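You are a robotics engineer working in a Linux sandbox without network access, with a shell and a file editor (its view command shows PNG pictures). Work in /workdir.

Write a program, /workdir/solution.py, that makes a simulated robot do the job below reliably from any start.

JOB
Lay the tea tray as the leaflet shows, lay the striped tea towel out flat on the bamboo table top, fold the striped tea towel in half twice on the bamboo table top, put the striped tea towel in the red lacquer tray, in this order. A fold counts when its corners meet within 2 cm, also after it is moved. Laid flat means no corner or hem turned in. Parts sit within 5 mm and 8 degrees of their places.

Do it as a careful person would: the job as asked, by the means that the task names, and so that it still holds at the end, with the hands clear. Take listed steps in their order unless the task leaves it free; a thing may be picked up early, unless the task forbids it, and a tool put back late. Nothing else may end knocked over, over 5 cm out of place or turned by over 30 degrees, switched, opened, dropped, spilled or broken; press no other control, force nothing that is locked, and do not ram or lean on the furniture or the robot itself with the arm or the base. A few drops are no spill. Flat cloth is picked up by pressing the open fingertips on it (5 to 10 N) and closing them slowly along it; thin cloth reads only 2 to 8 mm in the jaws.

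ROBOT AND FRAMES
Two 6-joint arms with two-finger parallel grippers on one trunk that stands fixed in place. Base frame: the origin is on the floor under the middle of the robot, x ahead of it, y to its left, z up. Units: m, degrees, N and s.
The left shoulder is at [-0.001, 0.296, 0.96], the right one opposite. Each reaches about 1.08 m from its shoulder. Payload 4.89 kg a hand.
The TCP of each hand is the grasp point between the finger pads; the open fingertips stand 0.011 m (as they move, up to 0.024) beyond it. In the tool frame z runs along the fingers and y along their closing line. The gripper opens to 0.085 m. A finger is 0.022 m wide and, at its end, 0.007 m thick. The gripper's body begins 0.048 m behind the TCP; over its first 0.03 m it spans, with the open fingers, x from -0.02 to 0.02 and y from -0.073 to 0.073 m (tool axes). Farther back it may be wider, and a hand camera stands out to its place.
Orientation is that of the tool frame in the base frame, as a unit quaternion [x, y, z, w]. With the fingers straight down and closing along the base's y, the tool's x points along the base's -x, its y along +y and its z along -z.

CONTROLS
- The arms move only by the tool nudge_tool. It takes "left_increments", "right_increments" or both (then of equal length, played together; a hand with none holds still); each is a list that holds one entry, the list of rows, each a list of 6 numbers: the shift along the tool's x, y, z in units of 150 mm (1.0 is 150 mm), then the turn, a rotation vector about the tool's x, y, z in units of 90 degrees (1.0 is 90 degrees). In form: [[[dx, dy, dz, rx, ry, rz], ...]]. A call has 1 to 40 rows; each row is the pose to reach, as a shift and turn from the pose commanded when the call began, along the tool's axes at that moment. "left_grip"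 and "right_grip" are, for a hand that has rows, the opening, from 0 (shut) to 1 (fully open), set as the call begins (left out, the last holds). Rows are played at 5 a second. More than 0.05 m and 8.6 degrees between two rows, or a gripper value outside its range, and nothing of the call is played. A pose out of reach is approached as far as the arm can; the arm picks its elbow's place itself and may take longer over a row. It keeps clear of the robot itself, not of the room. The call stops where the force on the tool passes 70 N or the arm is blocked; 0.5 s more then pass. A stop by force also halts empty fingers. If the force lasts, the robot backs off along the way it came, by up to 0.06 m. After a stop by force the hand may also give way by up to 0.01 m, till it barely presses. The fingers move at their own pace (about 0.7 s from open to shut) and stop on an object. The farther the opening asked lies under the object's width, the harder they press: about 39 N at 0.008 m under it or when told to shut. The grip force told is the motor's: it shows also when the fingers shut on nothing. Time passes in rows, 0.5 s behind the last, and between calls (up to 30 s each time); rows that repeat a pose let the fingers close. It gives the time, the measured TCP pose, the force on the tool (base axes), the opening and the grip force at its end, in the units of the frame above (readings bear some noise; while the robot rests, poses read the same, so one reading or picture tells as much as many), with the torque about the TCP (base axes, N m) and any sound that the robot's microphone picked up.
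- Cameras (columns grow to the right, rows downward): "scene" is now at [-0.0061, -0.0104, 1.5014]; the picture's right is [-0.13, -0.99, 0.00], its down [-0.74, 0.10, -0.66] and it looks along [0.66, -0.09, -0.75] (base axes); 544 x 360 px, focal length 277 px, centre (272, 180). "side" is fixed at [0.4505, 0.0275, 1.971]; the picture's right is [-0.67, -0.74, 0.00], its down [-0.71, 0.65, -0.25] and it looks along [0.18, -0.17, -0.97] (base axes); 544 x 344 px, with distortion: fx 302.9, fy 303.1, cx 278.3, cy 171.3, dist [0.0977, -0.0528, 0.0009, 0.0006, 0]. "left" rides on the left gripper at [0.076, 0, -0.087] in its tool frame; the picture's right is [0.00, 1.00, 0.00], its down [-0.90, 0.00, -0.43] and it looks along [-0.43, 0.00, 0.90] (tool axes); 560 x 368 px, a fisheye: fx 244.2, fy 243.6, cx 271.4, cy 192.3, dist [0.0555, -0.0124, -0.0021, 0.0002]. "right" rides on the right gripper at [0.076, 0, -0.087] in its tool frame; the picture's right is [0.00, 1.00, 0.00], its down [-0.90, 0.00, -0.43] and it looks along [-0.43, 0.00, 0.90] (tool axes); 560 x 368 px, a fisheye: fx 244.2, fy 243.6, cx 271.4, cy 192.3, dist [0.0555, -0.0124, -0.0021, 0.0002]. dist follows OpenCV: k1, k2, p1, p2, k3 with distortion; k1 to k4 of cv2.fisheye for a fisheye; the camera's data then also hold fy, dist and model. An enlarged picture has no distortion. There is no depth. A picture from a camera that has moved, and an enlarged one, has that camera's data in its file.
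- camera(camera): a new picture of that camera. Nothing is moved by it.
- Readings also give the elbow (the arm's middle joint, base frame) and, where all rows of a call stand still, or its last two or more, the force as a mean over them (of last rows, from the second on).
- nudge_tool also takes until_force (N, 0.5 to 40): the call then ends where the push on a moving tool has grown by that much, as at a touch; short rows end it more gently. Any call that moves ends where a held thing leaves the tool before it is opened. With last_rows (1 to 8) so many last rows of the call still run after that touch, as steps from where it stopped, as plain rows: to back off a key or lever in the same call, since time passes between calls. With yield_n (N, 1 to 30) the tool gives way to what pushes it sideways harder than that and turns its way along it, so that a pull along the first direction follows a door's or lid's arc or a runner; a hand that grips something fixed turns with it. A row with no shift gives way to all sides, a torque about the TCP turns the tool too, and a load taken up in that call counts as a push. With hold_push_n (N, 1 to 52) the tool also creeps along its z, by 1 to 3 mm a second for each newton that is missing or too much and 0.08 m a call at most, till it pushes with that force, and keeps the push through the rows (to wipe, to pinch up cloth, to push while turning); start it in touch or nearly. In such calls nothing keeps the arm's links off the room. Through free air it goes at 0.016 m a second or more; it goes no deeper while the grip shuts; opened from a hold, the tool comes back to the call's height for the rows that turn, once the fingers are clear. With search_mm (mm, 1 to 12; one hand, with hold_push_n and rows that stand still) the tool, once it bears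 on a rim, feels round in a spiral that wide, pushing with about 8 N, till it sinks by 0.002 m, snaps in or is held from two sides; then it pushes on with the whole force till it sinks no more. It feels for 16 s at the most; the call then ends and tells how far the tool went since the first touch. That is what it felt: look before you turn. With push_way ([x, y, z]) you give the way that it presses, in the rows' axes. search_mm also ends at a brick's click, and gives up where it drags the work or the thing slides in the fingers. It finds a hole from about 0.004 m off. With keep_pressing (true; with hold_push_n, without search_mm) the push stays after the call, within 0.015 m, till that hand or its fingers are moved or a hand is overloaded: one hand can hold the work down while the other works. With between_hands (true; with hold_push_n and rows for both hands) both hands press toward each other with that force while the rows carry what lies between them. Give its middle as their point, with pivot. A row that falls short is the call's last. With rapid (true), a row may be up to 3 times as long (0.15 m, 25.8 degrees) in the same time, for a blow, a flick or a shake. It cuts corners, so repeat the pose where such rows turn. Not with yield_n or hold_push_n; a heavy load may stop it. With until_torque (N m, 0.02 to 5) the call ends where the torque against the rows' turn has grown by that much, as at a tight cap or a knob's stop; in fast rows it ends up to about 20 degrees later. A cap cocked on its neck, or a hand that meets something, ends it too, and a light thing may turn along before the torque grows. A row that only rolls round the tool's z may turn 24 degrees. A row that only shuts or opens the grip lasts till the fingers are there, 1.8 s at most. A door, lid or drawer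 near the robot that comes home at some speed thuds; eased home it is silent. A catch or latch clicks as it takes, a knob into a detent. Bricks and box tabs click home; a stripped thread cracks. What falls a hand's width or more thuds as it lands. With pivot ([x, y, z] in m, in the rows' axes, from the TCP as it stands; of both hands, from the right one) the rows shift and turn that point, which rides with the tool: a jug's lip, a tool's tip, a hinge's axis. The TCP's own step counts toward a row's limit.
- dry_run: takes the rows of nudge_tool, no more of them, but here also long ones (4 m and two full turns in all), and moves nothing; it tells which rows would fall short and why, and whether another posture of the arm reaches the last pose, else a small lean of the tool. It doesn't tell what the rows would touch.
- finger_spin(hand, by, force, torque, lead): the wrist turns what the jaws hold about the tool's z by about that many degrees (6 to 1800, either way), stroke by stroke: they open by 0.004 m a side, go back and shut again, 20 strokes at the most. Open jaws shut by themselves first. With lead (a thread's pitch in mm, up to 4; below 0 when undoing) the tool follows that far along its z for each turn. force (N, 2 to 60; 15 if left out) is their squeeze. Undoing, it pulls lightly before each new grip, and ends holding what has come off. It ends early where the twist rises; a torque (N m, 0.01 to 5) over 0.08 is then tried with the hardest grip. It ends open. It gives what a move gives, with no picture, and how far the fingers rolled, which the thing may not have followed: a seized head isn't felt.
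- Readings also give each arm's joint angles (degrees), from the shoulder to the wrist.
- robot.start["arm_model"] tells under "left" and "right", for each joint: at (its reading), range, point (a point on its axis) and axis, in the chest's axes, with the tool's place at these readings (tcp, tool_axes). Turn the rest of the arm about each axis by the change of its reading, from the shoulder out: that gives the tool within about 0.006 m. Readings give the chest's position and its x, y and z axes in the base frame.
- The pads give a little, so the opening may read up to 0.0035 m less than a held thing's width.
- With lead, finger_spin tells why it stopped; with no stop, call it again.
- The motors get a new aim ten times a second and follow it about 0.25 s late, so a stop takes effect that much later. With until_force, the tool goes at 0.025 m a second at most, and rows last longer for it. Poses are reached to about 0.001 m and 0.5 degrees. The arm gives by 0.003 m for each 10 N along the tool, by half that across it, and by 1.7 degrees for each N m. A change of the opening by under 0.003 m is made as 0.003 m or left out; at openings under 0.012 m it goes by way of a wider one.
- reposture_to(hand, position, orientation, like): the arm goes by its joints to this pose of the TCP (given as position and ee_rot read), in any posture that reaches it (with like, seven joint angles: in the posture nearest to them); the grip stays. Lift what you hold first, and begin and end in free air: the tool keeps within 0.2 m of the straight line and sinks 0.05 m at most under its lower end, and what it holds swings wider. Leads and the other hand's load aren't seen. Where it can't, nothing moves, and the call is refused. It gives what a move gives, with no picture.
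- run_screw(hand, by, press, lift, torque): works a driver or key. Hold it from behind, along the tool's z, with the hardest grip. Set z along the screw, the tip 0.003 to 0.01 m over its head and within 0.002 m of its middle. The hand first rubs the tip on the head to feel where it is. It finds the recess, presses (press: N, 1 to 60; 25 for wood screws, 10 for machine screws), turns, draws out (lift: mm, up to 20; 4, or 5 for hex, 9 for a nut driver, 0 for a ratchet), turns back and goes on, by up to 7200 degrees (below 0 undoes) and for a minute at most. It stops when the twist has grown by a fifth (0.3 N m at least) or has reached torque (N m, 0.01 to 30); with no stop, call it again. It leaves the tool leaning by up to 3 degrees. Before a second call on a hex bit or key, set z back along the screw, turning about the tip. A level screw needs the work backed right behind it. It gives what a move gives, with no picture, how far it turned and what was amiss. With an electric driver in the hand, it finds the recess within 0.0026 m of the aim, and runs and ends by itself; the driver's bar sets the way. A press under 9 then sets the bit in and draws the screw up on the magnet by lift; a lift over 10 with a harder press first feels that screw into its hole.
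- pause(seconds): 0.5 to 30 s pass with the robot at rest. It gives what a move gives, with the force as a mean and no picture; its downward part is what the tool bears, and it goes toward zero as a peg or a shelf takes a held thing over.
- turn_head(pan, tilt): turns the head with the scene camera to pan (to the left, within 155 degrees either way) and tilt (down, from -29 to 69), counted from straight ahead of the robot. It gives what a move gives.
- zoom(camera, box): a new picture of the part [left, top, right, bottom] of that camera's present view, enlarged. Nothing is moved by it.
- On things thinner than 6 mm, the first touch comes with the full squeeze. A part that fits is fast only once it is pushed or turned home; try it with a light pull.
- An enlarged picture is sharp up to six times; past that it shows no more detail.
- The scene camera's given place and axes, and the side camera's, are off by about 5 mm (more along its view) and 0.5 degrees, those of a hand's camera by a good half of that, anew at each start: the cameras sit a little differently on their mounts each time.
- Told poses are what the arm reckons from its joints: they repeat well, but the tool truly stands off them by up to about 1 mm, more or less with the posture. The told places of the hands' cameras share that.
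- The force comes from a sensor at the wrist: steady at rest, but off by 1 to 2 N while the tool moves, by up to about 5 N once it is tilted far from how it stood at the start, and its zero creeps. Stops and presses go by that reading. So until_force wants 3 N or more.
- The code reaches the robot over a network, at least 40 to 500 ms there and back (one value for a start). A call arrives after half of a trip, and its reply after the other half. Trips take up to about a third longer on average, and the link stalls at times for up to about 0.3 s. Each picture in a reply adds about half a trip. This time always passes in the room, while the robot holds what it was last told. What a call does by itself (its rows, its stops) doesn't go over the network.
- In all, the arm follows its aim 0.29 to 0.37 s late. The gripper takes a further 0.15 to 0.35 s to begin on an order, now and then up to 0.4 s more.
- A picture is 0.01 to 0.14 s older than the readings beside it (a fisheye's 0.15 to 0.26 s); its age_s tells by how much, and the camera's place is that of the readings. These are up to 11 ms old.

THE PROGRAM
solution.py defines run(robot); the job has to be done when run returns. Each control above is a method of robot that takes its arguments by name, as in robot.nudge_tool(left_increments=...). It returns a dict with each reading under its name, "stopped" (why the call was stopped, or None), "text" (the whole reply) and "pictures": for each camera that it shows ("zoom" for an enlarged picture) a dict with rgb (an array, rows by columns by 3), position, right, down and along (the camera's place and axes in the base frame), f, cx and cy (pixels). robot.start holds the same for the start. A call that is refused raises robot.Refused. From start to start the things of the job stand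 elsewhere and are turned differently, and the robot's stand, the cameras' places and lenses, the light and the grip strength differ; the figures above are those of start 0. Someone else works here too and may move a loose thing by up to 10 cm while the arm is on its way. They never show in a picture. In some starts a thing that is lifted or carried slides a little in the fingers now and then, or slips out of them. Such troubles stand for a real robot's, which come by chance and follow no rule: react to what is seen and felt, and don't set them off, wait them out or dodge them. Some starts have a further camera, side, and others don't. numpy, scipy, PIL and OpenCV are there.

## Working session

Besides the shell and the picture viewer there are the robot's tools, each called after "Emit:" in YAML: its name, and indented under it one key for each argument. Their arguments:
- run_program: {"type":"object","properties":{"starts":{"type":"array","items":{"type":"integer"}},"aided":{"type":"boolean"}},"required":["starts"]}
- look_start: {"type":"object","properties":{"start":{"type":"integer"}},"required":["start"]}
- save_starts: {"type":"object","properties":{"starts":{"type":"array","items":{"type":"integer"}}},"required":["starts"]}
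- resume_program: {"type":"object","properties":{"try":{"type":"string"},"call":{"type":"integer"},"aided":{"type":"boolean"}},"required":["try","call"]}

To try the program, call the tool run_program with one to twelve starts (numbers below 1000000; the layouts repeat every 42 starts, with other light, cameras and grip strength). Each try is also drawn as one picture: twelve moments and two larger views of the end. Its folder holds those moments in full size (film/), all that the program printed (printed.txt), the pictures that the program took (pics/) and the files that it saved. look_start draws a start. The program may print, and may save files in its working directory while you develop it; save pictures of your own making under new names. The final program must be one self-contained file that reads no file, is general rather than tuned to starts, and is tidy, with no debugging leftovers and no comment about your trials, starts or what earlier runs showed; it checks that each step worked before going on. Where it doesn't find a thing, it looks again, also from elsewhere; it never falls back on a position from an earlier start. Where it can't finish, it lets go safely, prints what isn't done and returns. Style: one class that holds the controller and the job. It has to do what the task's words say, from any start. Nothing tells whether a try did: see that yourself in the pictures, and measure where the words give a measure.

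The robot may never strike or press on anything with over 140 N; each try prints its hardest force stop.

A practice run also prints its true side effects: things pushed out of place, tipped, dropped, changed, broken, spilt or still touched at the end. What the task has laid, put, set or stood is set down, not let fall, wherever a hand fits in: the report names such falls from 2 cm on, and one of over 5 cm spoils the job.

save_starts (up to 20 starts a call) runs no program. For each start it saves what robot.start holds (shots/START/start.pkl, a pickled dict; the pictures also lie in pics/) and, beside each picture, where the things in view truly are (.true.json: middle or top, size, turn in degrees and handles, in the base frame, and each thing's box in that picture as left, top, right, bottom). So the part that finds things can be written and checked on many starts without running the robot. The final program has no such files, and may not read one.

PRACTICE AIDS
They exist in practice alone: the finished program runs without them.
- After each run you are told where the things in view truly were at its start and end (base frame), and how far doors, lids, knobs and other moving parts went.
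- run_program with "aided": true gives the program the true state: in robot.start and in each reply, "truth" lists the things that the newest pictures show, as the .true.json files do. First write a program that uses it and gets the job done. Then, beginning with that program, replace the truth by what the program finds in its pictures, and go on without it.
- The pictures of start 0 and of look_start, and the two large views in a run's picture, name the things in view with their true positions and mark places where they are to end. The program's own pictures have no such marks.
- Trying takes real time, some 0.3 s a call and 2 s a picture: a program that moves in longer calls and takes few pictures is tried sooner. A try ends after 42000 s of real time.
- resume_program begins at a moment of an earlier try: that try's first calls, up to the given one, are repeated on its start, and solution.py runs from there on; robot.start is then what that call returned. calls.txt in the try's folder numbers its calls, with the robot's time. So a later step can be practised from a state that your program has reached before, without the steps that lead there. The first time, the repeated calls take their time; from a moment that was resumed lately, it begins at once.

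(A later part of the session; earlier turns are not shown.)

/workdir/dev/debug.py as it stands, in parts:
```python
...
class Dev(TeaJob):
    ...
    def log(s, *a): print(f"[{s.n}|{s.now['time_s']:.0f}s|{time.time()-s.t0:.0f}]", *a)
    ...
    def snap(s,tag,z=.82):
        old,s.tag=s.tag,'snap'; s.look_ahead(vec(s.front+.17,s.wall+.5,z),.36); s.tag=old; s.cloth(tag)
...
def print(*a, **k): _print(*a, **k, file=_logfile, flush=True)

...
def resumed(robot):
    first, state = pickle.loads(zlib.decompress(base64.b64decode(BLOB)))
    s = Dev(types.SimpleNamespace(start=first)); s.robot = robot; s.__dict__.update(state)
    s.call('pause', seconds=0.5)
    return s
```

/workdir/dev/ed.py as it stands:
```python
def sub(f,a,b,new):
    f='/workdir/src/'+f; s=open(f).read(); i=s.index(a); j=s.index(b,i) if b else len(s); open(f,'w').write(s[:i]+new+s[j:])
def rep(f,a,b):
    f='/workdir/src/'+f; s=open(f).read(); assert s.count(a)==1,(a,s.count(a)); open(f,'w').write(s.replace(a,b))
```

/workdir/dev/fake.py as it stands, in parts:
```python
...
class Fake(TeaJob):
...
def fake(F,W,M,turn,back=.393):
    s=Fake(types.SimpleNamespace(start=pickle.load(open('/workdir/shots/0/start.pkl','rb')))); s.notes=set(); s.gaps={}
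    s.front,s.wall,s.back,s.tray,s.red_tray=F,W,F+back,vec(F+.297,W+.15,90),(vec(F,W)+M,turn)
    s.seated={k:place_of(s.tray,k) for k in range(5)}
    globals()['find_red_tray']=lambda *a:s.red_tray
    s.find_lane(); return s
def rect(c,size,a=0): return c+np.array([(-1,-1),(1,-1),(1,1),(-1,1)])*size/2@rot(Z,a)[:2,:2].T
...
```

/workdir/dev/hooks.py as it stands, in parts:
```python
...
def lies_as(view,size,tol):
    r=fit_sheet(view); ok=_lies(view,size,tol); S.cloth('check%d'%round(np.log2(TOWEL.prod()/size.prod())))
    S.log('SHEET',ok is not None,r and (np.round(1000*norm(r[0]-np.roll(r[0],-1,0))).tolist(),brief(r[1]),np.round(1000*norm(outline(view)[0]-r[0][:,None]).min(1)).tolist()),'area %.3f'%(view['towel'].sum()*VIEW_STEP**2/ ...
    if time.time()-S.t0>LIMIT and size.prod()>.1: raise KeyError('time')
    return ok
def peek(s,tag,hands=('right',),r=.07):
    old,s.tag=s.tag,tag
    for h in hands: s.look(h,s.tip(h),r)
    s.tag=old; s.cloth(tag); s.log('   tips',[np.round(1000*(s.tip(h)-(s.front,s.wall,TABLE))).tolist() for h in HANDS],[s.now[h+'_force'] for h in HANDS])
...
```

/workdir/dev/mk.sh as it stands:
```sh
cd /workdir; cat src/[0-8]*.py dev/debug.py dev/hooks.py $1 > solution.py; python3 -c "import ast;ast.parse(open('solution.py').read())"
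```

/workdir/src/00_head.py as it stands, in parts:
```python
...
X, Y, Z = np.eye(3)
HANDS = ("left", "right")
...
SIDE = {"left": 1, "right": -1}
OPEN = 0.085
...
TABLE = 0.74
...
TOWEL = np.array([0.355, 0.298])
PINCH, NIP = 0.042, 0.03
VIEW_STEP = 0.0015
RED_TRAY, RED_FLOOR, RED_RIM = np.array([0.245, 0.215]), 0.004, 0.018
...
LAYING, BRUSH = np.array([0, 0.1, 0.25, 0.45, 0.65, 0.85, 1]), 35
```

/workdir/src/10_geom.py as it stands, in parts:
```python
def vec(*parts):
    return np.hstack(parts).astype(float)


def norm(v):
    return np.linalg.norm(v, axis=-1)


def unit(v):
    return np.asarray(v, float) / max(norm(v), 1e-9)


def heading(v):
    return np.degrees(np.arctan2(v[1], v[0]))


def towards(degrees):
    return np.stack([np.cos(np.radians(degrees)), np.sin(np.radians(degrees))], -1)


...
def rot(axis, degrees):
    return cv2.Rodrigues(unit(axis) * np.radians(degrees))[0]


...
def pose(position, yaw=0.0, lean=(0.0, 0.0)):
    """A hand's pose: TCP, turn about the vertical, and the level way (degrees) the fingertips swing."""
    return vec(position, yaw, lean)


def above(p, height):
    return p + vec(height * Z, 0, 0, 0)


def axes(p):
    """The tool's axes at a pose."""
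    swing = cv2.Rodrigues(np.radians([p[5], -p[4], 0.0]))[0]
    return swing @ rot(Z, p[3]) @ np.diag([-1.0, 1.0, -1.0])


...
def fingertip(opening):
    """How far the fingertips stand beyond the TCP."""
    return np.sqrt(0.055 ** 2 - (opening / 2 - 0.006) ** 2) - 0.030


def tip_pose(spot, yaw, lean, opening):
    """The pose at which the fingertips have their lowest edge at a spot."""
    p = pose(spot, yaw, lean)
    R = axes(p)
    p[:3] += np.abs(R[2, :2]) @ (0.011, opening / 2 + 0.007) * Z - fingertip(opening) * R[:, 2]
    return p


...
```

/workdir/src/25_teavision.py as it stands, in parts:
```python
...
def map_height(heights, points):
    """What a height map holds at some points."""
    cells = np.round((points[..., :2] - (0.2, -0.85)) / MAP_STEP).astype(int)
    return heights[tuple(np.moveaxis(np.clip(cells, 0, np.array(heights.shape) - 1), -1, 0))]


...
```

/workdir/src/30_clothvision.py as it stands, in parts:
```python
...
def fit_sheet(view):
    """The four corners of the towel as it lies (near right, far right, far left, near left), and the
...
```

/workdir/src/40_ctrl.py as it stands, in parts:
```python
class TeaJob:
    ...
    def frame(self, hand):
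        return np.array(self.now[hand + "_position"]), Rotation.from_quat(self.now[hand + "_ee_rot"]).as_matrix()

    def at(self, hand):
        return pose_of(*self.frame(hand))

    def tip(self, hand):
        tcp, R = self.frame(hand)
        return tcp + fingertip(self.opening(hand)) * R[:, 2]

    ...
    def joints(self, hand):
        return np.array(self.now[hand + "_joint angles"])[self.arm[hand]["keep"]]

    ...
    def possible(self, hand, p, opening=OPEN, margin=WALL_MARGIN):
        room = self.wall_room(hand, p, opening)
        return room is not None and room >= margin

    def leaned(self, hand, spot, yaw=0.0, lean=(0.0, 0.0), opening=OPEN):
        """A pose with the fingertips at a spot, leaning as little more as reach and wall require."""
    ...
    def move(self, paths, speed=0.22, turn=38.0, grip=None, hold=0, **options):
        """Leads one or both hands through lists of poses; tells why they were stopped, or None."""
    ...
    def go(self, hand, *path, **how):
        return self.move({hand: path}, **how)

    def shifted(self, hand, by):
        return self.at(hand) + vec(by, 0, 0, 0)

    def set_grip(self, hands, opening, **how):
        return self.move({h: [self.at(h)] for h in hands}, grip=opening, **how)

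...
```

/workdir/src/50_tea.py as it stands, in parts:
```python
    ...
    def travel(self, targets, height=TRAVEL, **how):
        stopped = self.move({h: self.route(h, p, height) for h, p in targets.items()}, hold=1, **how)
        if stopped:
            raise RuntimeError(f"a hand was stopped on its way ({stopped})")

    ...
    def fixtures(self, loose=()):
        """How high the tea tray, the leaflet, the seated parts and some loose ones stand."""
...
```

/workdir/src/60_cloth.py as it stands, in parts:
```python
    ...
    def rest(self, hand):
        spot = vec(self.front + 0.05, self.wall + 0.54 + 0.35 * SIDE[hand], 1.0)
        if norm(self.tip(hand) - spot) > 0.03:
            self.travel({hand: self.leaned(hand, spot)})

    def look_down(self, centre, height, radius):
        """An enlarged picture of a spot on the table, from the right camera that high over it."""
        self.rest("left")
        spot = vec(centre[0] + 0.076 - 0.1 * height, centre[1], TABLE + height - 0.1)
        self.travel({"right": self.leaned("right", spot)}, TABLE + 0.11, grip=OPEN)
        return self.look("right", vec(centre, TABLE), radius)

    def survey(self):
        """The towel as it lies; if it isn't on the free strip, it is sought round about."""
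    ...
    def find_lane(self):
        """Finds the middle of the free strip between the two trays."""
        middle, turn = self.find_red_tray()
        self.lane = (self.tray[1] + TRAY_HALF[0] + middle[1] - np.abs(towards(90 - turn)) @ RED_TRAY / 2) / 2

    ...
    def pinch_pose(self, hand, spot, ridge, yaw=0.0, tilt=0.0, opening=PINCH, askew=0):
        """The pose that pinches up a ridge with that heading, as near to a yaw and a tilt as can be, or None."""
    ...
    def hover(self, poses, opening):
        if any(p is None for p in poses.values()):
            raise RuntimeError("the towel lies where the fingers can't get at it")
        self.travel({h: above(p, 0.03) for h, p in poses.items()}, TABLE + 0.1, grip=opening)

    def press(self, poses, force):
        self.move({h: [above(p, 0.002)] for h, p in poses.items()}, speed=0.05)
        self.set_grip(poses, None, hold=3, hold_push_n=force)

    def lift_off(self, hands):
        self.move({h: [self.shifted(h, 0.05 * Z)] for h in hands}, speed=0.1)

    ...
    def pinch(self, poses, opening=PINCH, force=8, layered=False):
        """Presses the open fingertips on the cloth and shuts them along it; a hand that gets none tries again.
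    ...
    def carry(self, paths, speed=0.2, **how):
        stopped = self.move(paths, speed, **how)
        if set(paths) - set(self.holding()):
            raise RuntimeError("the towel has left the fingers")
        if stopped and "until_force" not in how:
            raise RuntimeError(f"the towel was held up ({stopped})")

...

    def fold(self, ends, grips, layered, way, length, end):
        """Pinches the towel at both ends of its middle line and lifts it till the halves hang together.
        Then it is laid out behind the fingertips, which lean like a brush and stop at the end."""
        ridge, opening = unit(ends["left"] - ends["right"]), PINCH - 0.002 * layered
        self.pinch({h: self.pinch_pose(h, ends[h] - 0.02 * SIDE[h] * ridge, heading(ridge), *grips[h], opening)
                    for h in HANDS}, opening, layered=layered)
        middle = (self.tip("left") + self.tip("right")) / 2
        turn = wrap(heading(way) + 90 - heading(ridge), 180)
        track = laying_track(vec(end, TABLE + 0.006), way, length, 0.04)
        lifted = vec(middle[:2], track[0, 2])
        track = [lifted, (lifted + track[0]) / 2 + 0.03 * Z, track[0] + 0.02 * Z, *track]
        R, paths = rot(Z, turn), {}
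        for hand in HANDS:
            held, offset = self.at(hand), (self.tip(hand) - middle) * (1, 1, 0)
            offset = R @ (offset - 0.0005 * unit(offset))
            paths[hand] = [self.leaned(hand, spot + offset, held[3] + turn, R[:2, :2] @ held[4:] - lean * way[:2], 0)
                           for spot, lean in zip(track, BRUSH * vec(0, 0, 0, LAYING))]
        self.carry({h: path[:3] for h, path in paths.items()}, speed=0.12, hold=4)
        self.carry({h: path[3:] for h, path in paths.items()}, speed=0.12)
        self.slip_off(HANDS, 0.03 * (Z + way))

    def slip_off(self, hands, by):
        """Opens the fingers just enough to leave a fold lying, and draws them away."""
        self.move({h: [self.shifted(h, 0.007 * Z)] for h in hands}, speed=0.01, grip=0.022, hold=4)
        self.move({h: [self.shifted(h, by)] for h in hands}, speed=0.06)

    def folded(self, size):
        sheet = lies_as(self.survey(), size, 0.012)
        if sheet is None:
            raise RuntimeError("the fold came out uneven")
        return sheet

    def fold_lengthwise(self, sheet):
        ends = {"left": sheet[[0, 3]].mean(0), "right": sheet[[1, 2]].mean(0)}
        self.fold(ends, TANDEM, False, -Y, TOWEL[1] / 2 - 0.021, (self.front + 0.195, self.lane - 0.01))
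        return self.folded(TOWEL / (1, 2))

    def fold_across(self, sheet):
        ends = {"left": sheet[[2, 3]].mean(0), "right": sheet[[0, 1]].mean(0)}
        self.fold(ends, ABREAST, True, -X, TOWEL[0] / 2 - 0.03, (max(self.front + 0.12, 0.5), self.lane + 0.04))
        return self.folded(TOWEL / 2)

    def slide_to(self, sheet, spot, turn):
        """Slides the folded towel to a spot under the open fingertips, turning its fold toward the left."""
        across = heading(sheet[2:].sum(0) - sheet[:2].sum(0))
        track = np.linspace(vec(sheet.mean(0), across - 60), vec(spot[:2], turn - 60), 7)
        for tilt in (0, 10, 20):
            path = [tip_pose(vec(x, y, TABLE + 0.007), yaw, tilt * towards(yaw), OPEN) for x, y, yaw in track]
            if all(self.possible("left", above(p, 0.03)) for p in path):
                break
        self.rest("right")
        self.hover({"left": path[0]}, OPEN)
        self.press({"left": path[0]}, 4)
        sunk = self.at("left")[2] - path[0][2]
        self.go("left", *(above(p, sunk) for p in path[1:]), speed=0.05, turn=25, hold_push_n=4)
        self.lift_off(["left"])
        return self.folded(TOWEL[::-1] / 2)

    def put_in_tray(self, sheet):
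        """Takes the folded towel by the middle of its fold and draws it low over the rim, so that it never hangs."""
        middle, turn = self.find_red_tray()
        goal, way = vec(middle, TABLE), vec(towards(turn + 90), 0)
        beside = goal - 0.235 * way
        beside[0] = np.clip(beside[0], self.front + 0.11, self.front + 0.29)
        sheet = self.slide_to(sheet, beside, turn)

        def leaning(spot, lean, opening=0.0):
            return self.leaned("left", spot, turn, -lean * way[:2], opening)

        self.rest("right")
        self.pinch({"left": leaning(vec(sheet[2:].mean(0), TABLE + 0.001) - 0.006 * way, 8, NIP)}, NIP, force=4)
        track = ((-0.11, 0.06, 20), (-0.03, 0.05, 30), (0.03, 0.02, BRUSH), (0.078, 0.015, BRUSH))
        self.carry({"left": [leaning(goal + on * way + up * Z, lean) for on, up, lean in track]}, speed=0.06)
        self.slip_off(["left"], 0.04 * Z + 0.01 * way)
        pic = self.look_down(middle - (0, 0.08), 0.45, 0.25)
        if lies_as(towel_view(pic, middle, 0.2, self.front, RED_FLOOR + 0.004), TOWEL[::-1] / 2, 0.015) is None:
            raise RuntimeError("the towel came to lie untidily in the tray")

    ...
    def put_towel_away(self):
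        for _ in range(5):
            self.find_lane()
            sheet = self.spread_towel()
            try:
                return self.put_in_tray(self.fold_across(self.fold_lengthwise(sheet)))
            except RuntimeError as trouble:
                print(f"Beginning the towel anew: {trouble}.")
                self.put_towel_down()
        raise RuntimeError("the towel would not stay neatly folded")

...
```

View /workdir/view/m.jpg

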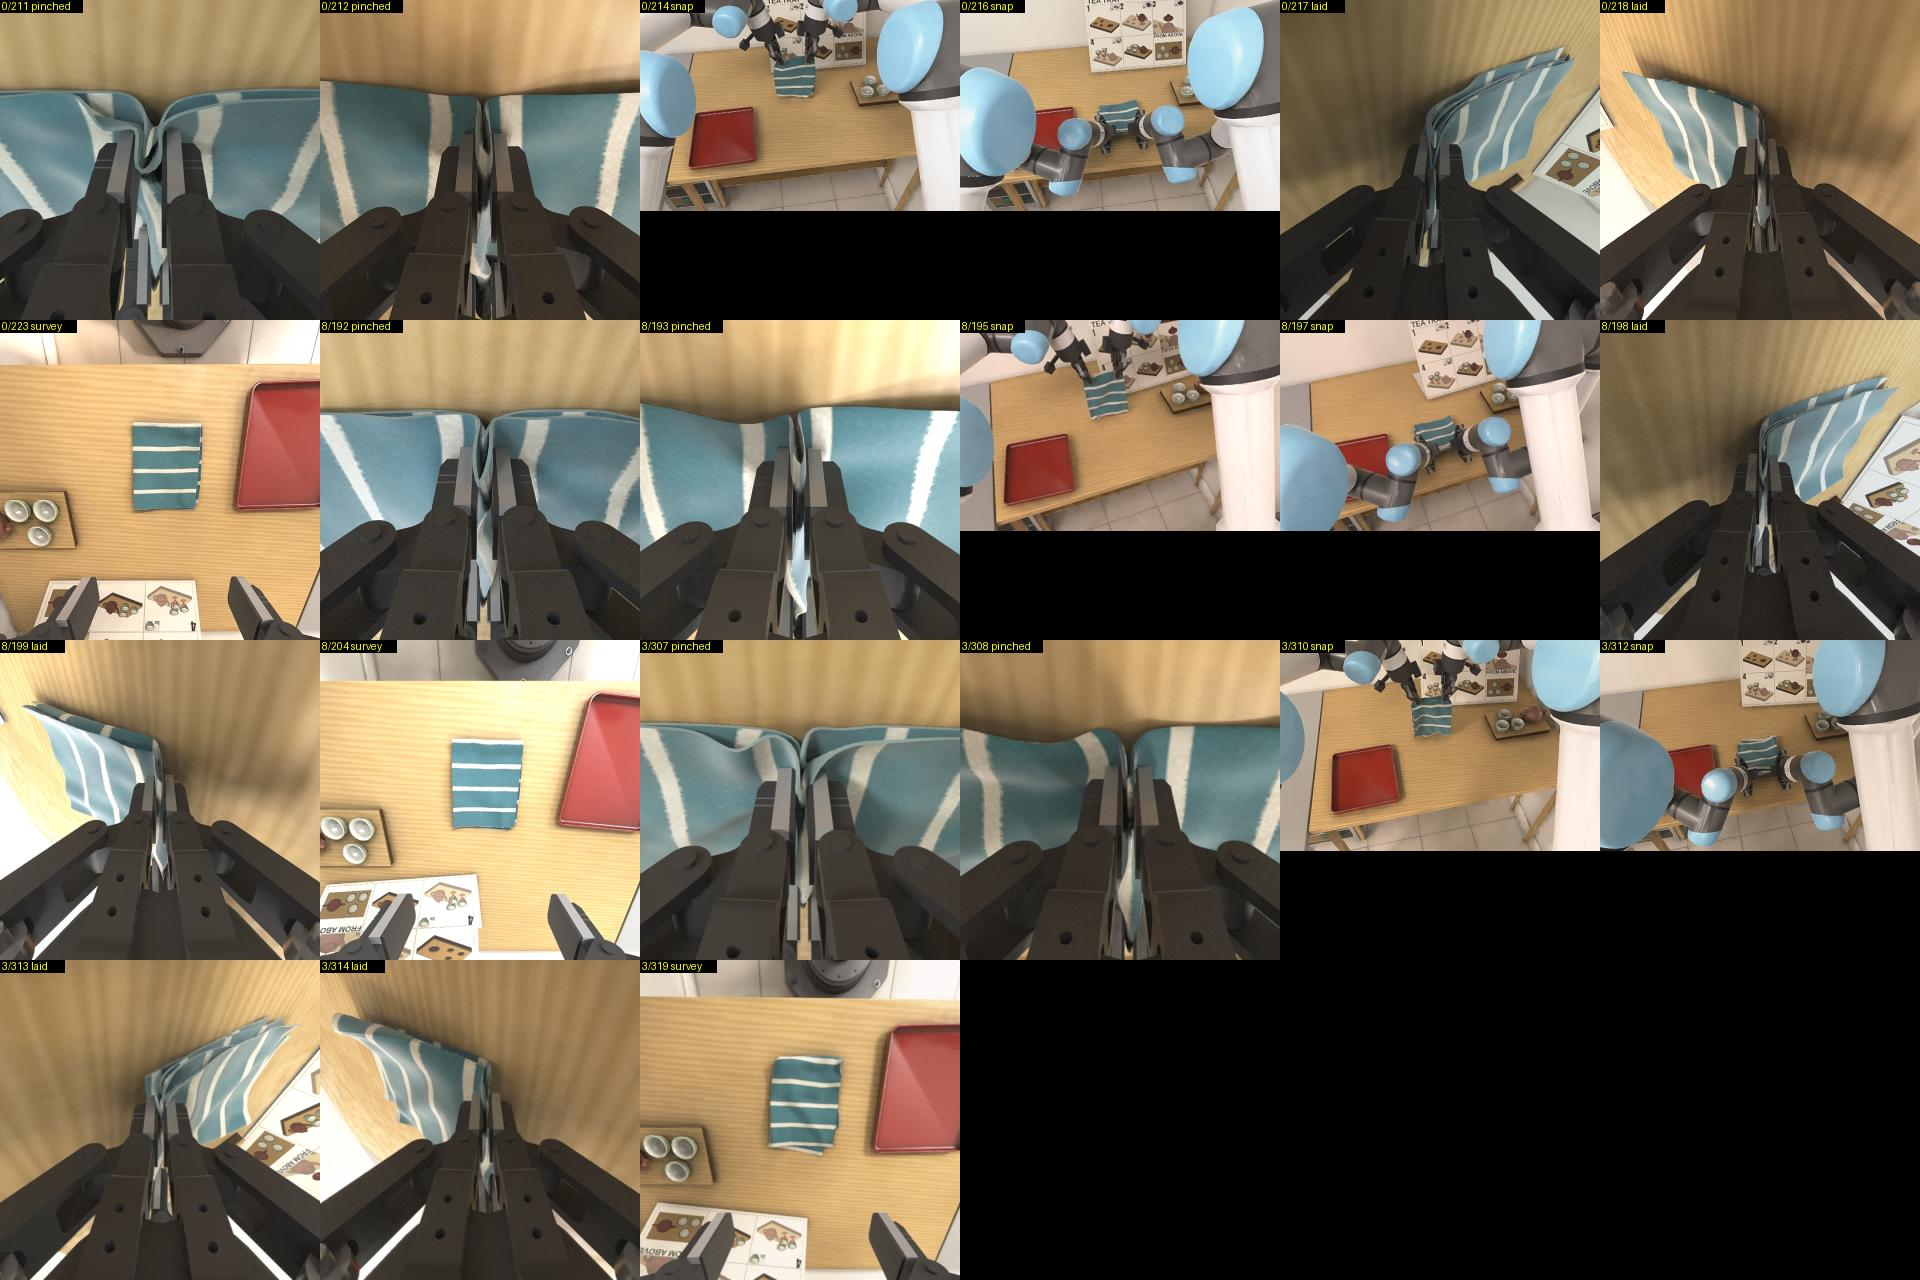

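```bash
cd /workdir
cat dev/fake.py; sed -n 1,18p src/50_tea.py; cat dev/blob.py; grep -n "CHECKPOINT" runs/025_start0/log.txt; sed -n 183,186p runs/025_start0/calls.txt; python3 - <<'E'
import pickle,glob
for d in sorted(glob.glob('/workdir/runs/025*')):
    f=sorted(glob.glob(d+'/state*.pkl'))
    if f:
        s=pickle.load(open(f[0],'rb')); print(d[-8:],round(s['front'],3),round(s['wall'],3),round(s['lane']-s['wall'],3),s['red_tray'][0]-(s['front'],s['wall']),s['red_tray'][1],round(s['back']-s['front'],3))
E
```

```text
exec(open('/workdir/dev/util.py').read())
exec(compile(''.join(open(f).read() for f in sorted(glob.glob('/workdir/src/[4-8]*.py'))),'job','exec'))
import types,traceback
class Fake(TeaJob):
    def play(s,rows,grip=None,**o):
        s.now=dict(s.now); who=[f.name for f in traceback.extract_stack() if f.filename=='job'][:2]
        for k in list(range(0,len(next(iter(rows.values()))),3))+[-1]:
            for h,P in rows.items():
                j=s.posture(h,P[k])
                if j is None:
                    j=s.joints(h)
                    if P[k][2]<TABLE+.045 or h in s.holding(): s.notes.add((h,*who,str((P[k]-vec(s.front,s.lane,TABLE,0,0,0)).round(2).tolist())))
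                J=np.array(s.now[h+'_joint angles']); J[s.arm[h]['keep']]=j
                s.now.update({h+'_position':P[k][:3],h+'_ee_rot':Rotation.from_matrix(axes(P[k])).as_quat(),h+'_joint angles':J})
                if grip is not None: s.now[h+'_gripper_width']=max(grip,.003*bool(o))
            B=[np.vstack([arm_balls(s.arm[h],s.joints(h)),np.c_[s.frame(h)[0]+hand_hull(s.opening(h))@s.frame(h)[1].T,np.zeros(len(hand_hull(0)))]]) for h in HANDS]
            g=(norm(B[0][:,None,:3]-B[1][None,:,:3])-B[0][:,3:]-B[1][:,3]).min()
            if g<.012: s.gaps[tuple(who)]=min(round(g,3),s.gaps.get(tuple(who),1))
    def look(s,*a): return None
def fake(F,W,M,turn,back=.393):
    s=Fake(types.SimpleNamespace(start=pickle.load(open('/workdir/shots/0/start.pkl','rb')))); s.notes=set(); s.gaps={}
    s.front,s.wall,s.back,s.tray,s.red_tray=F,W,F+back,vec(F+.297,W+.15,90),(vec(F,W)+M,turn)
    s.seated={k:place_of(s.tray,k) for k in range(5)}
    globals()['find_red_tray']=lambda *a:s.red_tray
    s.find_lane(); return s
def rect(c,size,a=0): return c+np.array([(-1,-1),(1,-1),(1,1),(-1,1)])*size/2@rot(Z,a)[:2,:2].T
def one(a):
    s=fake(*a); F=s.front; c=rect(vec(F+.198,s.lane),TOWEL); out=[]
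    def t(name,f):
        try: r=f(); return r
        except RuntimeError as e: out.append((name,str(e)))
    for w,idx in ((-X,(3,0)),(X,(2,1))):
        ends={h:(c[i],-SIDE[h]*Y[:2],-w[:2]) for h,i in zip(HANDS,idx)}
        y=t('edge',lambda:s.take_edge(ends)); out.append([s.at(h)[3:].round().tolist() for h in HANDS])
        if y: t('lay',lambda:(s.lay_flat if w[0]<0 else s.draw_over_edge)(y))
        t('look',lambda:s.look_down(vec(F+.2,s.lane+.03),.47,.31))
    s.take_edge({h:(c[i],-SIDE[h]*Y[:2],X[:2]) for h,i in zip(HANDS,(3,0))}); t('doubled',s.lay_doubled)
    for k in range(4): t('stroke',lambda:s.stroke_out(c,k)); out.append(s.at('left' if k>1 else 'right')[3:].round().tolist())
    nxt=iter([rect(vec(F+.195,s.lane+.045),TOWEL/(1,2)),rect(vec(F+.18,s.lane+.02),TOWEL/2),rect(s.red_tray[0]-.235*towards(a[3]+90),TOWEL[::-1]/2,a[3])])
    s.folded=lambda size:(s.look_down(vec(F+.2,s.lane+.03),.47,.31),next(nxt))[1]
    s.look_down(vec(F+.2,s.lane+.03),.47,.31)
    globals()['towel_view']=globals()['lies_as']=lambda *a:1
    t('fold',lambda:s.put_in_tray(s.fold_across(s.fold_lengthwise(c))))
    for h in HANDS: s.rest(h)
    return a,out,s.notes,s.gaps
if __name__=='__main__':
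    import multiprocessing as mp
    A=[(F,W,M,t) for F,W in ((.335,-.585),(.535,-.69)) for M,t in (((.31,.8),-5),((.23,.76),-24))]
    for r in mp.Pool(2).imap(one,A): print(str(r).replace('np.float64','').replace('.0,',',').replace('.0]',']'))

    # ---------------------------------------------------------------- the workplace

    def off_wall(self, hand, p, opening=OPEN):
        """The pose, moved away from the wall if it lies too near it."""
        for _ in range(3):
            room = self.wall_room(hand, p, opening)
            if room is None or room > WALL_MARGIN / 2:
                break
            p = p + vec(0, WALL_MARGIN - room, 0, 0, 0, 0)
        return p

    def route(self, hand, target, height=TRAVEL):
        """A way for an empty hand: up to a safe height, across, and down."""
        ends = [vec(p[:2], max(p[2], height), p[3:]) for p in (self.at(hand), target)]
        across = [self.off_wall(hand, p, self.opening(hand)) for p in np.linspace(*ends, 7)[1:-1]]
        return [ends[0], *across, ends[1], target]

# usage: blob.py start (statefile | python dict)
import sys,pickle,base64,zlib,numpy as np
st=pickle.load(open(f'/workdir/shots/{sys.argv[1]}/start.pkl','rb'))
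for p in st['pictures'].values(): p['rgb']=p['rgb']*0
state=pickle.load(open(sys.argv[2],'rb')) if sys.argv[2].endswith('.pkl') else eval(sys.argv[2])
open('/workdir/solution.py','a').write('\nBLOB=%r\n'%base64.b64encode(zlib.compress(pickle.dumps((st,state)))).decode())
24:[117|285s|749] CHECKPOINT 117 
39:[132|336s|1178] CHECKPOINT 132 
52:[147|384s|1466] CHECKPOINT 147 
64:[162|433s|1738] CHECKPOINT 162 
76:[184|492s|2162] CHECKPOINT 184 
89:[201|531s|2458] CHECKPOINT 201 
104:[223|587s|2836] CHECKPOINT 223 
108:[234|617s|2921] CHECKPOINT 234 
117:[248|651s|3059] CHECKPOINT 248 
183 492.0 s nudge_tool
184 492.5 s zoom
185 497.9 s nudge_tool
186 499.7 s nudge_tool
5_start0 0.485 -0.589 0.46 [0.15096451 0.76824182] 1.6365885734558105 0.45
5_start1 0.433 -0.587 0.473 [0.30914065 0.79919994] -4.467155456542969 0.443
_start13 0.387 -0.643 0.444 [0.23325046 0.76561224] -24.22772979736328 0.411
_start17 0.535 -0.639 0.459 [0.25692674 0.78381233] -12.042579650878906 0.436
_start21 0.335 -0.689 0.451 [0.22136245 0.75846833] -7.594635009765625 0.396
5_start3 0.383 -0.639 0.462 [0.16137381 0.76842374] 1.3971813917160034 0.44
5_start4 0.433 -0.589 0.469 [0.28425732 0.79087241] -5.273887634277344 0.41
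5_start5 0.535 -0.693 0.447 [0.2462379  0.76784461] -19.259292602539062 0.393
5_start7 0.435 -0.591 0.462 [0.23010415 0.78245577] 9.27259635925293 0.45
5_start8 0.435 -0.689 0.471 [0.15133822 0.79471925] -5.194427490234375 0.412
5_start9 0.435 -0.595 0.468 [0.26258272 0.78952281] -7.765174865722656 0.45
```

```bash
cd /workdir && cp src/60_cloth.py dev/old_cloth_025.py && cat dev/ed.py && cat > /tmp/p.py <<'E'
exec(open('/workdir/dev/ed.py').read())
sub('src/60_cloth.py','    def fold(self, ends','    def slip_off','''    def first_fold(self, sheet):
        """Pinches the towel at both ends of its middle line and lifts it till the halves hang together.
        They are drawn in over the table's edge, behind fingertips that lean like a brush."""
        ends = {"left": sheet[2:].mean(0), "right": sheet[:2].mean(0)}
        ridge = unit(ends["left"] - ends["right"])
        self.pinch({h: self.pinch_pose(h, ends[h] - 0.02 * SIDE[h] * ridge, heading(ridge), -90 * SIDE[h], 0, CREASE)
                    for h in HANDS}, CREASE)
        span, edge = norm(self.tip("left") - self.tip("right")) - 0.001, vec(self.front, self.lane, TABLE)
        track = ((0.18, 0.19, 0), (-0.06, 0.2, 0), (-0.06, 0.08, 0), (0.04, 0.035, 10), (0.13, 0.02, 25), (0.23, 0.006, BRUSH))
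        paths = {h: [self.leaned(h, edge + (x, SIDE[h] * span / 2, z), -90 * SIDE[h], -lean * X[:2], 0)
                     for x, z, lean in track] for h in HANDS}
        self.carry({h: path[:2] for h, path in paths.items()}, speed=0.12, hold=3)
        self.carry({h: path[2:] for h, path in paths.items()}, speed=0.1)
        self.slip_off(HANDS, 0.03 * (Z + X))
        return self.folded(TOWEL / (2, 1))

    def slide(self, spot, yaw, track):
        """Presses the open left fingertips on the towel at a spot, and leads them through places and turns."""
        track = np.vstack([vec(spot, 0), track])
        for tilt in (0, 10, 20):
            path = [tip_pose(vec(x, y, TABLE + 0.005), yaw + turn, tilt * towards(yaw + turn), OPEN)
                    for x, y, turn in track]
            if all(self.possible("left", above(p, 0.03)) for p in path):
                break
        self.rest("right")
        self.hover({"left": path[0]}, OPEN)
        self.press({"left": path[0]}, 4)
        sunk = self.at("left")[2] - path[0][2]
        self.go("left", *(above(p, sunk) for p in path[1:]), speed=0.05, turn=25, hold=1, hold_push_n=4)
        self.lift_off(["left"])

    def second_fold(self, sheet):
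        """Turns the towel till one end juts over the table's edge. There the left hand takes the two loose corners
        by their faces and the right one nips the fold; both turn that end over like a page."""
        middle, turn = sheet.mean(0), -heading(sheet[2:].sum(0) - sheet[:2].sum(0))
        self.slide(middle, 15, [(self.front + 0.16, self.lane, turn / 3), (self.front + 0.18, self.lane, 2 * turn / 3),
                                (self.front + 0.18, self.lane + 0.02, turn)])
        sheet = self.folded((TOWEL / (2, 1))[::-1])
        end, turn = sheet[[0, 3]].mean(0), 90 - heading(sheet[3] - sheet[0])
        grip, goal = end + 0.06 * towards(-turn), vec(self.front + 0.06 - JUT, self.lane + 0.04)
        self.slide(grip, -turn, [vec(goal, turn)])
        sheet = goal + (sheet - grip) @ rot(Z, turn)[:2, :2].T
        self.survey()

        def left(spot, yaw, lean, opening=0.0):
            p = pose(spot, yaw, lean)
            return p - pose(fingertip(opening) * axes(p)[:, 2])

        lean = 65 * towards(-60)
        under = left(vec(self.front - 0.012, sheet[3, 1] - 0.022, TABLE - 0.002), 30, lean)
        nip = self.leaned("right", vec(self.front + 0.008, sheet[0, 1] + 0.006, TABLE + 0.001), 0, 8 * Y[:2], NIP)
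        before = under + pose(vec(-0.05 * unit(lean), -0.008))
        self.travel({"left": before, "right": above(nip, 0.03)}, TABLE + 0.1, grip=NIP)
        self.set_grip(["left"], 0.05, hold=2); peek(self,'before',HANDS,.08); self.snap('before')
        self.go("left", under + pose(vec(0.01 * unit(lean), -0.008)), speed=0.05, hold=1); peek(self,'under',['left'],.06)
        self.go("left", under, speed=0.02, grip=0, hold=4)
        self.press({"right": nip}, 4)
        self.set_grip(["right"], 0, hold=5, hold_push_n=4); peek(self,'pinched',HANDS,.06); self.snap('pinched')
        paths = {}
        for hand, (near, far), roll in (("left", (3, 2), 150), ("right", (0, 1), -165)):
            start, held = self.tip(hand), self.at(hand)
            goal = vec(sheet[far] + (start[:2] - sheet[near]) * (-1, 1) - 0.005 * SIDE[hand] * Y[:2], TABLE + 0.012)
            last = vec(held[3] + roll, -(40 if hand == "left" else 25) * SIDE[hand] * Y[:2])
            paths[hand] = [left(start + share * (goal - start) + height * Z, *np.split(held[3:] + turned * (last - held[3:]), [1]))
                           for share, height, turned in ((0.05, 0.035, 0.2), (0.3, 0.1, 0.5), (0.5, 0.115, 0.6), (0.7, 0.09, 0.7), (0.95, 0.025, 0.95), (1, 0, 1))]
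        for a, b in ((0, 1), (1, 2), (2, 4), (4, 6)):
            self.carry({h: path[a:b] for h, path in paths.items()}, speed=0.1, hold=1); peek(self,'turning',HANDS,.1)
        self.set_grip(HANDS, 0.025, hold=4); peek(self,'opened',HANDS,.08)
        self.move({h: [self.shifted(h, -0.05 * self.frame(h)[1][:, 2])] for h in HANDS}, speed=0.05)
        return self.folded(TOWEL[::-1] / 2)

''')
sub('src/60_cloth.py','    def fold_lengthwise','    def put_in_tray','')
rep('src/00_head.py','PINCH, NIP = 0.042, 0.03','PINCH, CREASE, NIP = 0.042, 0.035, 0.03\nJUT = 0.026')
rep('src/60_cloth.py','self.fold_across(self.fold_lengthwise(sheet))','self.second_fold(self.first_fold(sheet))')
rep('src/60_cloth.py','''        sheet = self.slide_to(sheet, beside, turn)
''','''        across = heading(sheet[2:].sum(0) - sheet[:2].sum(0))
        self.slide(sheet.mean(0), across - 60, np.linspace(vec(sheet.mean(0), 0), vec(beside[:2], turn - across), 4)[1:])
        sheet = self.folded(TOWEL / 2)
''')
rep('src/60_cloth.py','RED_FLOOR + 0.004), TOWEL[::-1] / 2','RED_FLOOR + 0.004), TOWEL / 2')
E
python3 /tmp/p.py; cat > dev/t32.py <<'E'
from fake import *
import fake as K
K.peek=lambda s,tag,*a:s.trail.append((tag,s.joints('left').round().tolist(),s.joints('right').round().tolist())); Fake.snap=lambda *a:None
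def two(a):
    s=fake(*a); F=s.front; s.trail=[]; c=rect(vec(F+.198,s.lane),TOWEL); out=None
    look=lambda:s.look_down(vec(F+.2,s.lane+.03),.47,.31); s.survey=look
    nxt=iter([rect(vec(F+.16,s.lane),TOWEL/(2,1)),rect(vec(F+.18,s.lane+.02),(TOWEL/(2,1))[::-1]),rect(vec(F+.2,s.lane+.04),TOWEL[::-1]/2),rect(s.red_tray[0]-.235*towards(a[3]+90),TOWEL/2,a[3])])
    s.folded=lambda size:(look(),next(nxt))[1]; look()
    K.towel_view=K.lies_as=lambda *a:1
    try: s.put_in_tray(s.second_fold(s.first_fold(c)))
    except RuntimeError as e: out=traceback.format_exc()[-400:]
    return a,out,s.notes,s.gaps,s.trail
if __name__=='__main__':
    import multiprocessing as mp
    for r in mp.Pool(2).imap(two,[(.335,-.689,(.22,.76),-5),(.535,-.69,(.25,.77),-19)]): print(str(r).replace('np.float64','').replace('.0,',',').replace('.0]',']'))
E
cd dev && time python3 t32.py; python3 -c "
import pickle;s=pickle.load(open('/workdir/shots/0/start.pkl','rb'));print(s['arm_model']['left'])"
```

```text
def sub(f,a,b,new):
    f='/workdir/src/'+f; s=open(f).read(); i=s.index(a); j=s.index(b,i) if b else len(s); open(f,'w').write(s[:i]+new+s[j:])
def rep(f,a,b):
    f='/workdir/src/'+f; s=open(f).read(); assert s.count(a)==1,(a,s.count(a)); open(f,'w').write(s.replace(a,b))
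{'at': [26.2, 19.83, 0.0, 85.04, 104.85, 90.0, 26.18], 'range': [[-170.0, 170.0], [-95.0, 112.0], [0.0, 0.0], [2.0, 164.0], [-66.0, 273.0], [-170.0, 170.0], [-175.0, 175.0]], 'point': [[0.06, 0.42, 0.0], [-0.0009, 0.2962, 0.0], [-0.0009, 0.2962, 0.0], [0.1863, 0.3501, 0.3998], [0.5262, 0.1828, 0.2992], [0.4702, 0.0688, 0.2992], [0.5599, 0.0247, 0.1992]], 'axis': [[0.0, 0.0, -1.0], [0.4415, 0.8973, 0.0], [0.0, 0.0, 0.0], [0.4415, 0.8973, 0.0], [-0.4415, -0.8973, 0.0], [0.8973, -0.4415, -0.0003], [0.0002, -0.0002, 1.0]], 'slides': [False, False, False, False, False, False, False], 'tcp': [0.5598, 0.0247, 0.0571], 'tool_axes': [[-1.0, 0.0003, 0.0002], [0.0003, 1.0, 0.0002], [-0.0002, 0.0002, -1.0]]}Traceback (most recent call last):
  File "/tmp/p.py", line 2, in <module>
    sub('src/60_cloth.py','    def fold(self, ends','    def slip_off','''    def first_fold(self, sheet):
    ~~~^^^^^^^^^^^^^^^^^^^^^^^^^^^^^^^^^^^^^^^^^^^^^^^^^^^^^^^^^^^^^^^^^^^^^^^^^^^^^^^^^^^^^^^^^^^^^^^^^^^
            """Pinches the towel at both ends of its middle line and lifts it till the halves hang together.
            ^^^^^^^^^^^^^^^^^^^^^^^^^^^^^^^^^^^^^^^^^^^^^^^^^^^^^^^^^^^^^^^^^^^^^^^^^^^^^^^^^^^^^^^^^^^^^^^^
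    ...<68 lines>...
    
    
    ''')
    ^^^^
  File "<string>", line 2, in sub
FileNotFoundError: [Errno 2] No such file or directory: '/workdir/src/src/60_cloth.py'
multiprocessing.pool.RemoteTraceback: 
"""
Traceback (most recent call last):
  File "/workdir/dev/t32.py", line 10, in two
    try: s.put_in_tray(s.second_fold(s.first_fold(c)))
                       ^^^^^^^^^^^^^
AttributeError: 'Fake' object has no attribute 'second_fold'
"""

The above exception was the direct cause of the following exception:

Traceback (most recent call last):
  File "/workdir/dev/t32.py", line 15, in <module>
    for r in mp.Pool(2).imap(two,[(.335,-.689,(.22,.76),-5),(.535,-.69,(.25,.77),-19)]): print(str(r).replace('np.float64','').replace('.0,',',').replace('.0]',']'))
             ~~~~~~~~~~~~~~~^^^^^^^^^^^^^^^^^^^^^^^^^^^^^^^^^^^^^^^^^^^^^^^^^^^^^^^^^^^
AttributeError: 'Fake' object has no attribute 'second_fold'

real	0m1.738s
user	0m1.394s
sys	0m0.275s
```

```bash
cd /workdir && sed -i "s#('src/#('#" /tmp/p.py && python3 /tmp/p.py && cd dev && time python3 t32.py
```

```text
((0.335, -0.689, (0.22, 0.76), -5), 'Traceback (most recent call last):\n  File "/workdir/dev/t32.py", line 10, in two\n    try: s.put_in_tray(s.second_fold(s.first_fold(c)))\n                       ~~~~~~~~~~~~~^^^^^^^^^^^^^^^^^\n  File "job", line 807, in second_fold\n  File "job", line 576, in carry\nRuntimeError: the towel has left the fingers\n', set(), {}, [('before', [44, 69, 134, 266, 75, 83], [-6, -2, 154, 151, 82, -6]), ('under', [46, 65, 126, 255, 78, 84], [-6, -2, 154, 151, 82, -6]), ('pinched', [46, 64, 128, 256, 77, 84], [-6, 6, 155, 160, 82, -6])])
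((0.535, -0.69, (0.25, 0.77), -19), 'Traceback (most recent call last):\n  File "/workdir/dev/t32.py", line 10, in two\n    try: s.put_in_tray(s.second_fold(s.first_fold(c)))\n                       ~~~~~~~~~~~~~^^^^^^^^^^^^^^^^^\n  File "job", line 807, in second_fold\n  File "job", line 576, in carry\nRuntimeError: the towel has left the fingers\n', set(), {}, [('before', [26, 64, 118, 242, 60, 74], [-5, 20, 124, 144, 82, -5]), ('under', [30, 64, 108, 235, 63, 76], [-5, 20, 124, 144, 82, -5]), ('pinched', [30, 63, 111, 235, 63, 76], [-5, 24, 125, 149, 82, -5])])
real	0m4.080s
user	0m5.685s
sys	0m1.305s
```

```bash
cd /workdir && sed -i "s/max(grip,.003\*bool(o))/max(grip,.003)/" dev/fake.py && sed -i "s/s.joints('right').round().tolist()))/s.joints('right').round().tolist(),(forward(s.arm['left'],s.joints('left'))[2][3:]-(s.front,s.lane,TABLE)).round(2).tolist()))/" dev/t32.py && cd dev && python3 t32.py; cd ..; cat > dev/e17.py <<'E'
def run(robot):
    global S
    s=S=resumed(robot)
    try:
        sheet=lies_as(s.survey(),TOWEL,.012)
        def folded(size):
            v=s.survey(); r=lies_as(v,size,.012)
            return fit_sheet(v)[0]
        s.folded=folded
        s.second_fold(s.first_fold(sheet)); s.log('END')
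    except Exception: print(traceback.format_exc())
E
sh dev/mk.sh dev/e17.py; python3 dev/blob.py 4 runs/025_start4/state149.pkl
```

```text
((0.335, -0.689, (0.22, 0.76), -5), None, {('left', 'second_fold', 'set_grip', '[0.26, 0.12, 0.03, 180, 0, -40]'), ('left', 'second_fold', 'carry', '[0.26, 0.12, 0.03, 180, 0, -40]'), ('left', 'second_fold', 'carry', '[0.24, 0.12, 0.05, 172.93, 1.53, -40.77]'), ('left', 'second_fold', 'move', '[0.26, 0.12, 0.03, 180, 0, -40]'), ('left', 'second_fold', 'carry', '[0.18, 0.12, 0.11, 137.93, 9.12, -44.57]'), ('left', 'second_fold', 'carry', '[0.21, 0.12, 0.08, 155.48, 5.31, -42.66]'), ('left', 'second_fold', 'carry', '[0.17, 0.12, 0.11, 135, 9.75, -44.89]')}, {}, [('before', [44, 69, 134, 266, 75, 83], [-6, -2, 154, 151, 82, -6], [[-0.1, 0.48, 0.01], [-0.19, 0.39, 0.01], [-0.11, 0.28, 0.06]]), ('under', [46, 65, 126, 255, 78, 84], [-6, -2, 154, 151, 82, -6], [[-0.07, 0.43, 0.01], [-0.16, 0.34, 0.01], [-0.08, 0.23, 0.06]]), ('pinched', [46, 64, 128, 256, 77, 84], [-6, 6, 155, 160, 82, -6], [[-0.07, 0.44, 0.02], [-0.16, 0.35, 0.02], [-0.09, 0.24, 0.07]]), ('turning', [43, 53, 132, 241, 72, 113], [-9, -3, 153, 148, 79, 24], [[-0.05, 0.44, 0.09], [-0.14, 0.35, 0.09], [-0.06, 0.23, 0.12]]), ('turning', [35, 34, 128, 206, 62, 151], [-11, -7, 141, 131, 74, 71], [[0.02, 0.45, 0.2], [-0.06, 0.34, 0.2], [0.03, 0.23, 0.21]]), ('turning', [30, 32, 120, 190, 58, 164], [-11, 8, 129, 133, 70, 104], [[0.08, 0.44, 0.23], [0.01, 0.33, 0.23], [0.1, 0.22, 0.23]]), ('turning', [30, 32, 120, 190, 58, 164], [-11, 27, 122, 143, 66, 152], [[0.08, 0.44, 0.23], [0.01, 0.33, 0.23], [0.1, 0.22, 0.23]]), ('opened', [30, 32, 120, 190, 58, 164], [-11, 27, 122, 143, 66, 152], [[0.08, 0.44, 0.23], [0.01, 0.33, 0.23], [0.1, 0.22, 0.23]])])
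((0.535, -0.69, (0.25, 0.77), -19), None, {('left', 'second_fold', 'set_grip', '[0.26, 0.12, 0.03, 180, 0, -40]'), ('left', 'second_fold', 'carry', '[0.26, 0.12, 0.03, 180, 0, -40]'), ('left', 'second_fold', 'carry', '[0.24, 0.12, 0.05, 172.93, 1.53, -40.77]'), ('left', 'second_fold', 'move', '[0.26, 0.12, 0.03, 180, 0, -40]'), ('left', 'second_fold', 'carry', '[0.21, 0.12, 0.08, 155.48, 5.31, -42.66]')}, {}, [('before', [26, 64, 118, 242, 60, 74], [-5, 20, 124, 144, 82, -5], [[-0.15, 0.5, 0.02], [-0.2, 0.38, 0.02], [-0.11, 0.28, 0.06]]), ('under', [30, 64, 108, 235, 63, 76], [-5, 20, 124, 144, 82, -5], [[-0.1, 0.44, 0.01], [-0.17, 0.33, 0.01], [-0.08, 0.23, 0.06]]), ('pinched', [30, 63, 111, 235, 63, 76], [-5, 24, 125, 149, 82, -5], [[-0.11, 0.45, 0.02], [-0.17, 0.34, 0.02], [-0.09, 0.24, 0.07]]), ('turning', [28, 54, 112, 219, 60, 104], [-6, 20, 123, 142, 79, 27], [[-0.09, 0.45, 0.09], [-0.15, 0.34, 0.09], [-0.06, 0.23, 0.12]]), ('turning', [24, 43, 103, 186, 55, 142], [-8, 19, 111, 128, 74, 74], [[-0.01, 0.45, 0.21], [-0.07, 0.33, 0.21], [0.03, 0.23, 0.21]]), ('turning', [21, 50, 82, 161, 53, 166], [-8, 30, 96, 123, 70, 107], [[0.1, 0.44, 0.23], [0.05, 0.32, 0.23], [0.15, 0.22, 0.21]]), ('turning', [21, 51, 81, 160, 53, 168], [-9, 46, 85, 127, 65, 155], [[0.11, 0.44, 0.23], [0.06, 0.32, 0.23], [0.16, 0.22, 0.21]]), ('opened', [21, 51, 81, 160, 53, 168], [-9, 46, 85, 127, 65, 155], [[0.11, 0.44, 0.23], [0.06, 0.32, 0.23], [0.16, 0.22, 0.21]])])
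```

```bash
cd /workdir && cat > /tmp/p.py <<'E'
exec(open('/workdir/dev/ed.py').read())
f='60_cloth.py'
rep(f,'lean = 65 * towards(-60)','lean = 60 * towards(-55)')
rep(f,'TABLE - 0.002), 30, lean)','TABLE - 0.002), -145, lean)')
rep(f,'JUT, self.lane + 0.04)','JUT, self.lane + 0.01)')
rep(f,'self.lane + 0.02, turn)])','self.lane + 0.01, turn)])')
rep(f,'(0.05, 0.035, 0.2)','(0.06, 0.045, 0.15)')
s=open('/workdir/dev/fake.py').read()
s=s.replace("            g=(norm","""            for h,b in zip(HANDS,B):
                m,t=s.red_tray; over=(np.abs((b[:,:2]-m)@rot(Z,t)[:2,:2])<RED_TRAY/2+.003).all(1); b=b[norm(b[:,:3]-s.tip(h))>.0]
                far=norm(b[:,:3]-s.tip(h))>.06; top=np.maximum(TABLE+.018*over,map_height(s.fix,b[:,:3]))
                c=(np.hypot(np.maximum(s.front-b[:,0],0),np.maximum(b[:,2]-top,0))-b[:,3])[far].min()
                if c<.015: s.gaps[('room',h,*who)]=min(round(c,3),s.gaps.get(('room',h,*who),1))
            g=(norm""").replace("    s.find_lane(); return s","    s.fix=s.fixtures(); s.find_lane(); return s")
open('/workdir/dev/fake.py','w').write(s)
E
python3 /tmp/p.py; sed -i 's/(.335,-.689,(.22,.76),-5)/(.335,-.585,(.15,.765),0)/' dev/t32.py; cd dev; python3 t32.py | cut -c1-900; cd ..; sh dev/mk.sh dev/e17.py; python3 dev/blob.py 4 runs/025_start4/state149.pkl
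```

```text
((0.335, -0.585, (0.15, 0.765), 0), None, {('left', 'second_fold', 'set_grip', '[-0.05, 0.14, 0, -145, 34.41, -49.15]'), ('left', 'second_fold', 'go', '[-0.05, 0.13, 0, -145, 34.41, -49.15]'), ('left', 'second_fold', 'travel', '[-0.05, 0.14, 0, -145, 34.41, -49.15]')}, {}, [('before', [36, 58, 151, 268, 73, -100], [10, 4, 149, 154, 82, 10], [[-0.14, 0.44, 0.1], [-0.22, 0.34, 0.1], [-0.12, 0.24, 0.14]]), ('under', [40, 65, 137, 261, 77, -98], [10, 4, 149, 154, 82, 10], [[-0.1, 0.39, 0.04], [-0.18, 0.29, 0.04], [-0.09, 0.19, 0.07]]), ('pinched', [39, 64, 139, 263, 76, -98], [10, 11, 150, 162, 82, 10], [[-0.1, 0.4, 0.05], [-0.18, 0.3, 0.05], [-0.09, 0.2, 0.08]]), ('turning', [35, 50, 143, 247, 71, -77], [7, 2, 147, 150, 80, 32], [[-0.09, 0.4, 0.11], [-0.16, 0.3, 0.11], [-0.07, 0.19, 0.14]]), ('turning', [26, 27, 138, 204, 60, -33], [2, -2, 138, 137, 74, 85], [[-0.01, 0.41, 0.22], [-0.07, 0.
((0.535, -0.69, (0.25, 0.77), -19), None, set(), {}, [('before', [33, 60, 116, 234, 71, -101], [-8, 20, 125, 144, 82, -8], [[-0.15, 0.44, 0.04], [-0.22, 0.34, 0.04], [-0.12, 0.24, 0.07]]), ('under', [36, 62, 106, 226, 73, -100], [-8, 20, 125, 144, 82, -8], [[-0.11, 0.39, 0.04], [-0.18, 0.29, 0.04], [-0.09, 0.19, 0.07]]), ('pinched', [35, 60, 108, 227, 73, -100], [-8, 24, 126, 148, 82, -8], [[-0.11, 0.4, 0.05], [-0.19, 0.3, 0.05], [-0.09, 0.2, 0.08]]), ('turning', [33, 52, 109, 214, 69, -79], [-9, 19, 123, 140, 80, 15], [[-0.09, 0.4, 0.11], [-0.16, 0.3, 0.11], [-0.07, 0.19, 0.14]]), ('turning', [28, 44, 99, 182, 61, -31], [-11, 19, 111, 127, 74, 71], [[-0.01, 0.41, 0.22], [-0.07, 0.3, 0.22], [0.02, 0.19, 0.21]]), ('turning', [24, 51, 78, 159, 56, -7], [-11, 30, 96, 122, 70, 104], [[0.11, 0.4, 0.24], [0.05, 0.29, 0.24], [0.15, 0.19, 0.22]]), ('turning', [21, 68, 50, 135, 53, 31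], [-11, 45,
```

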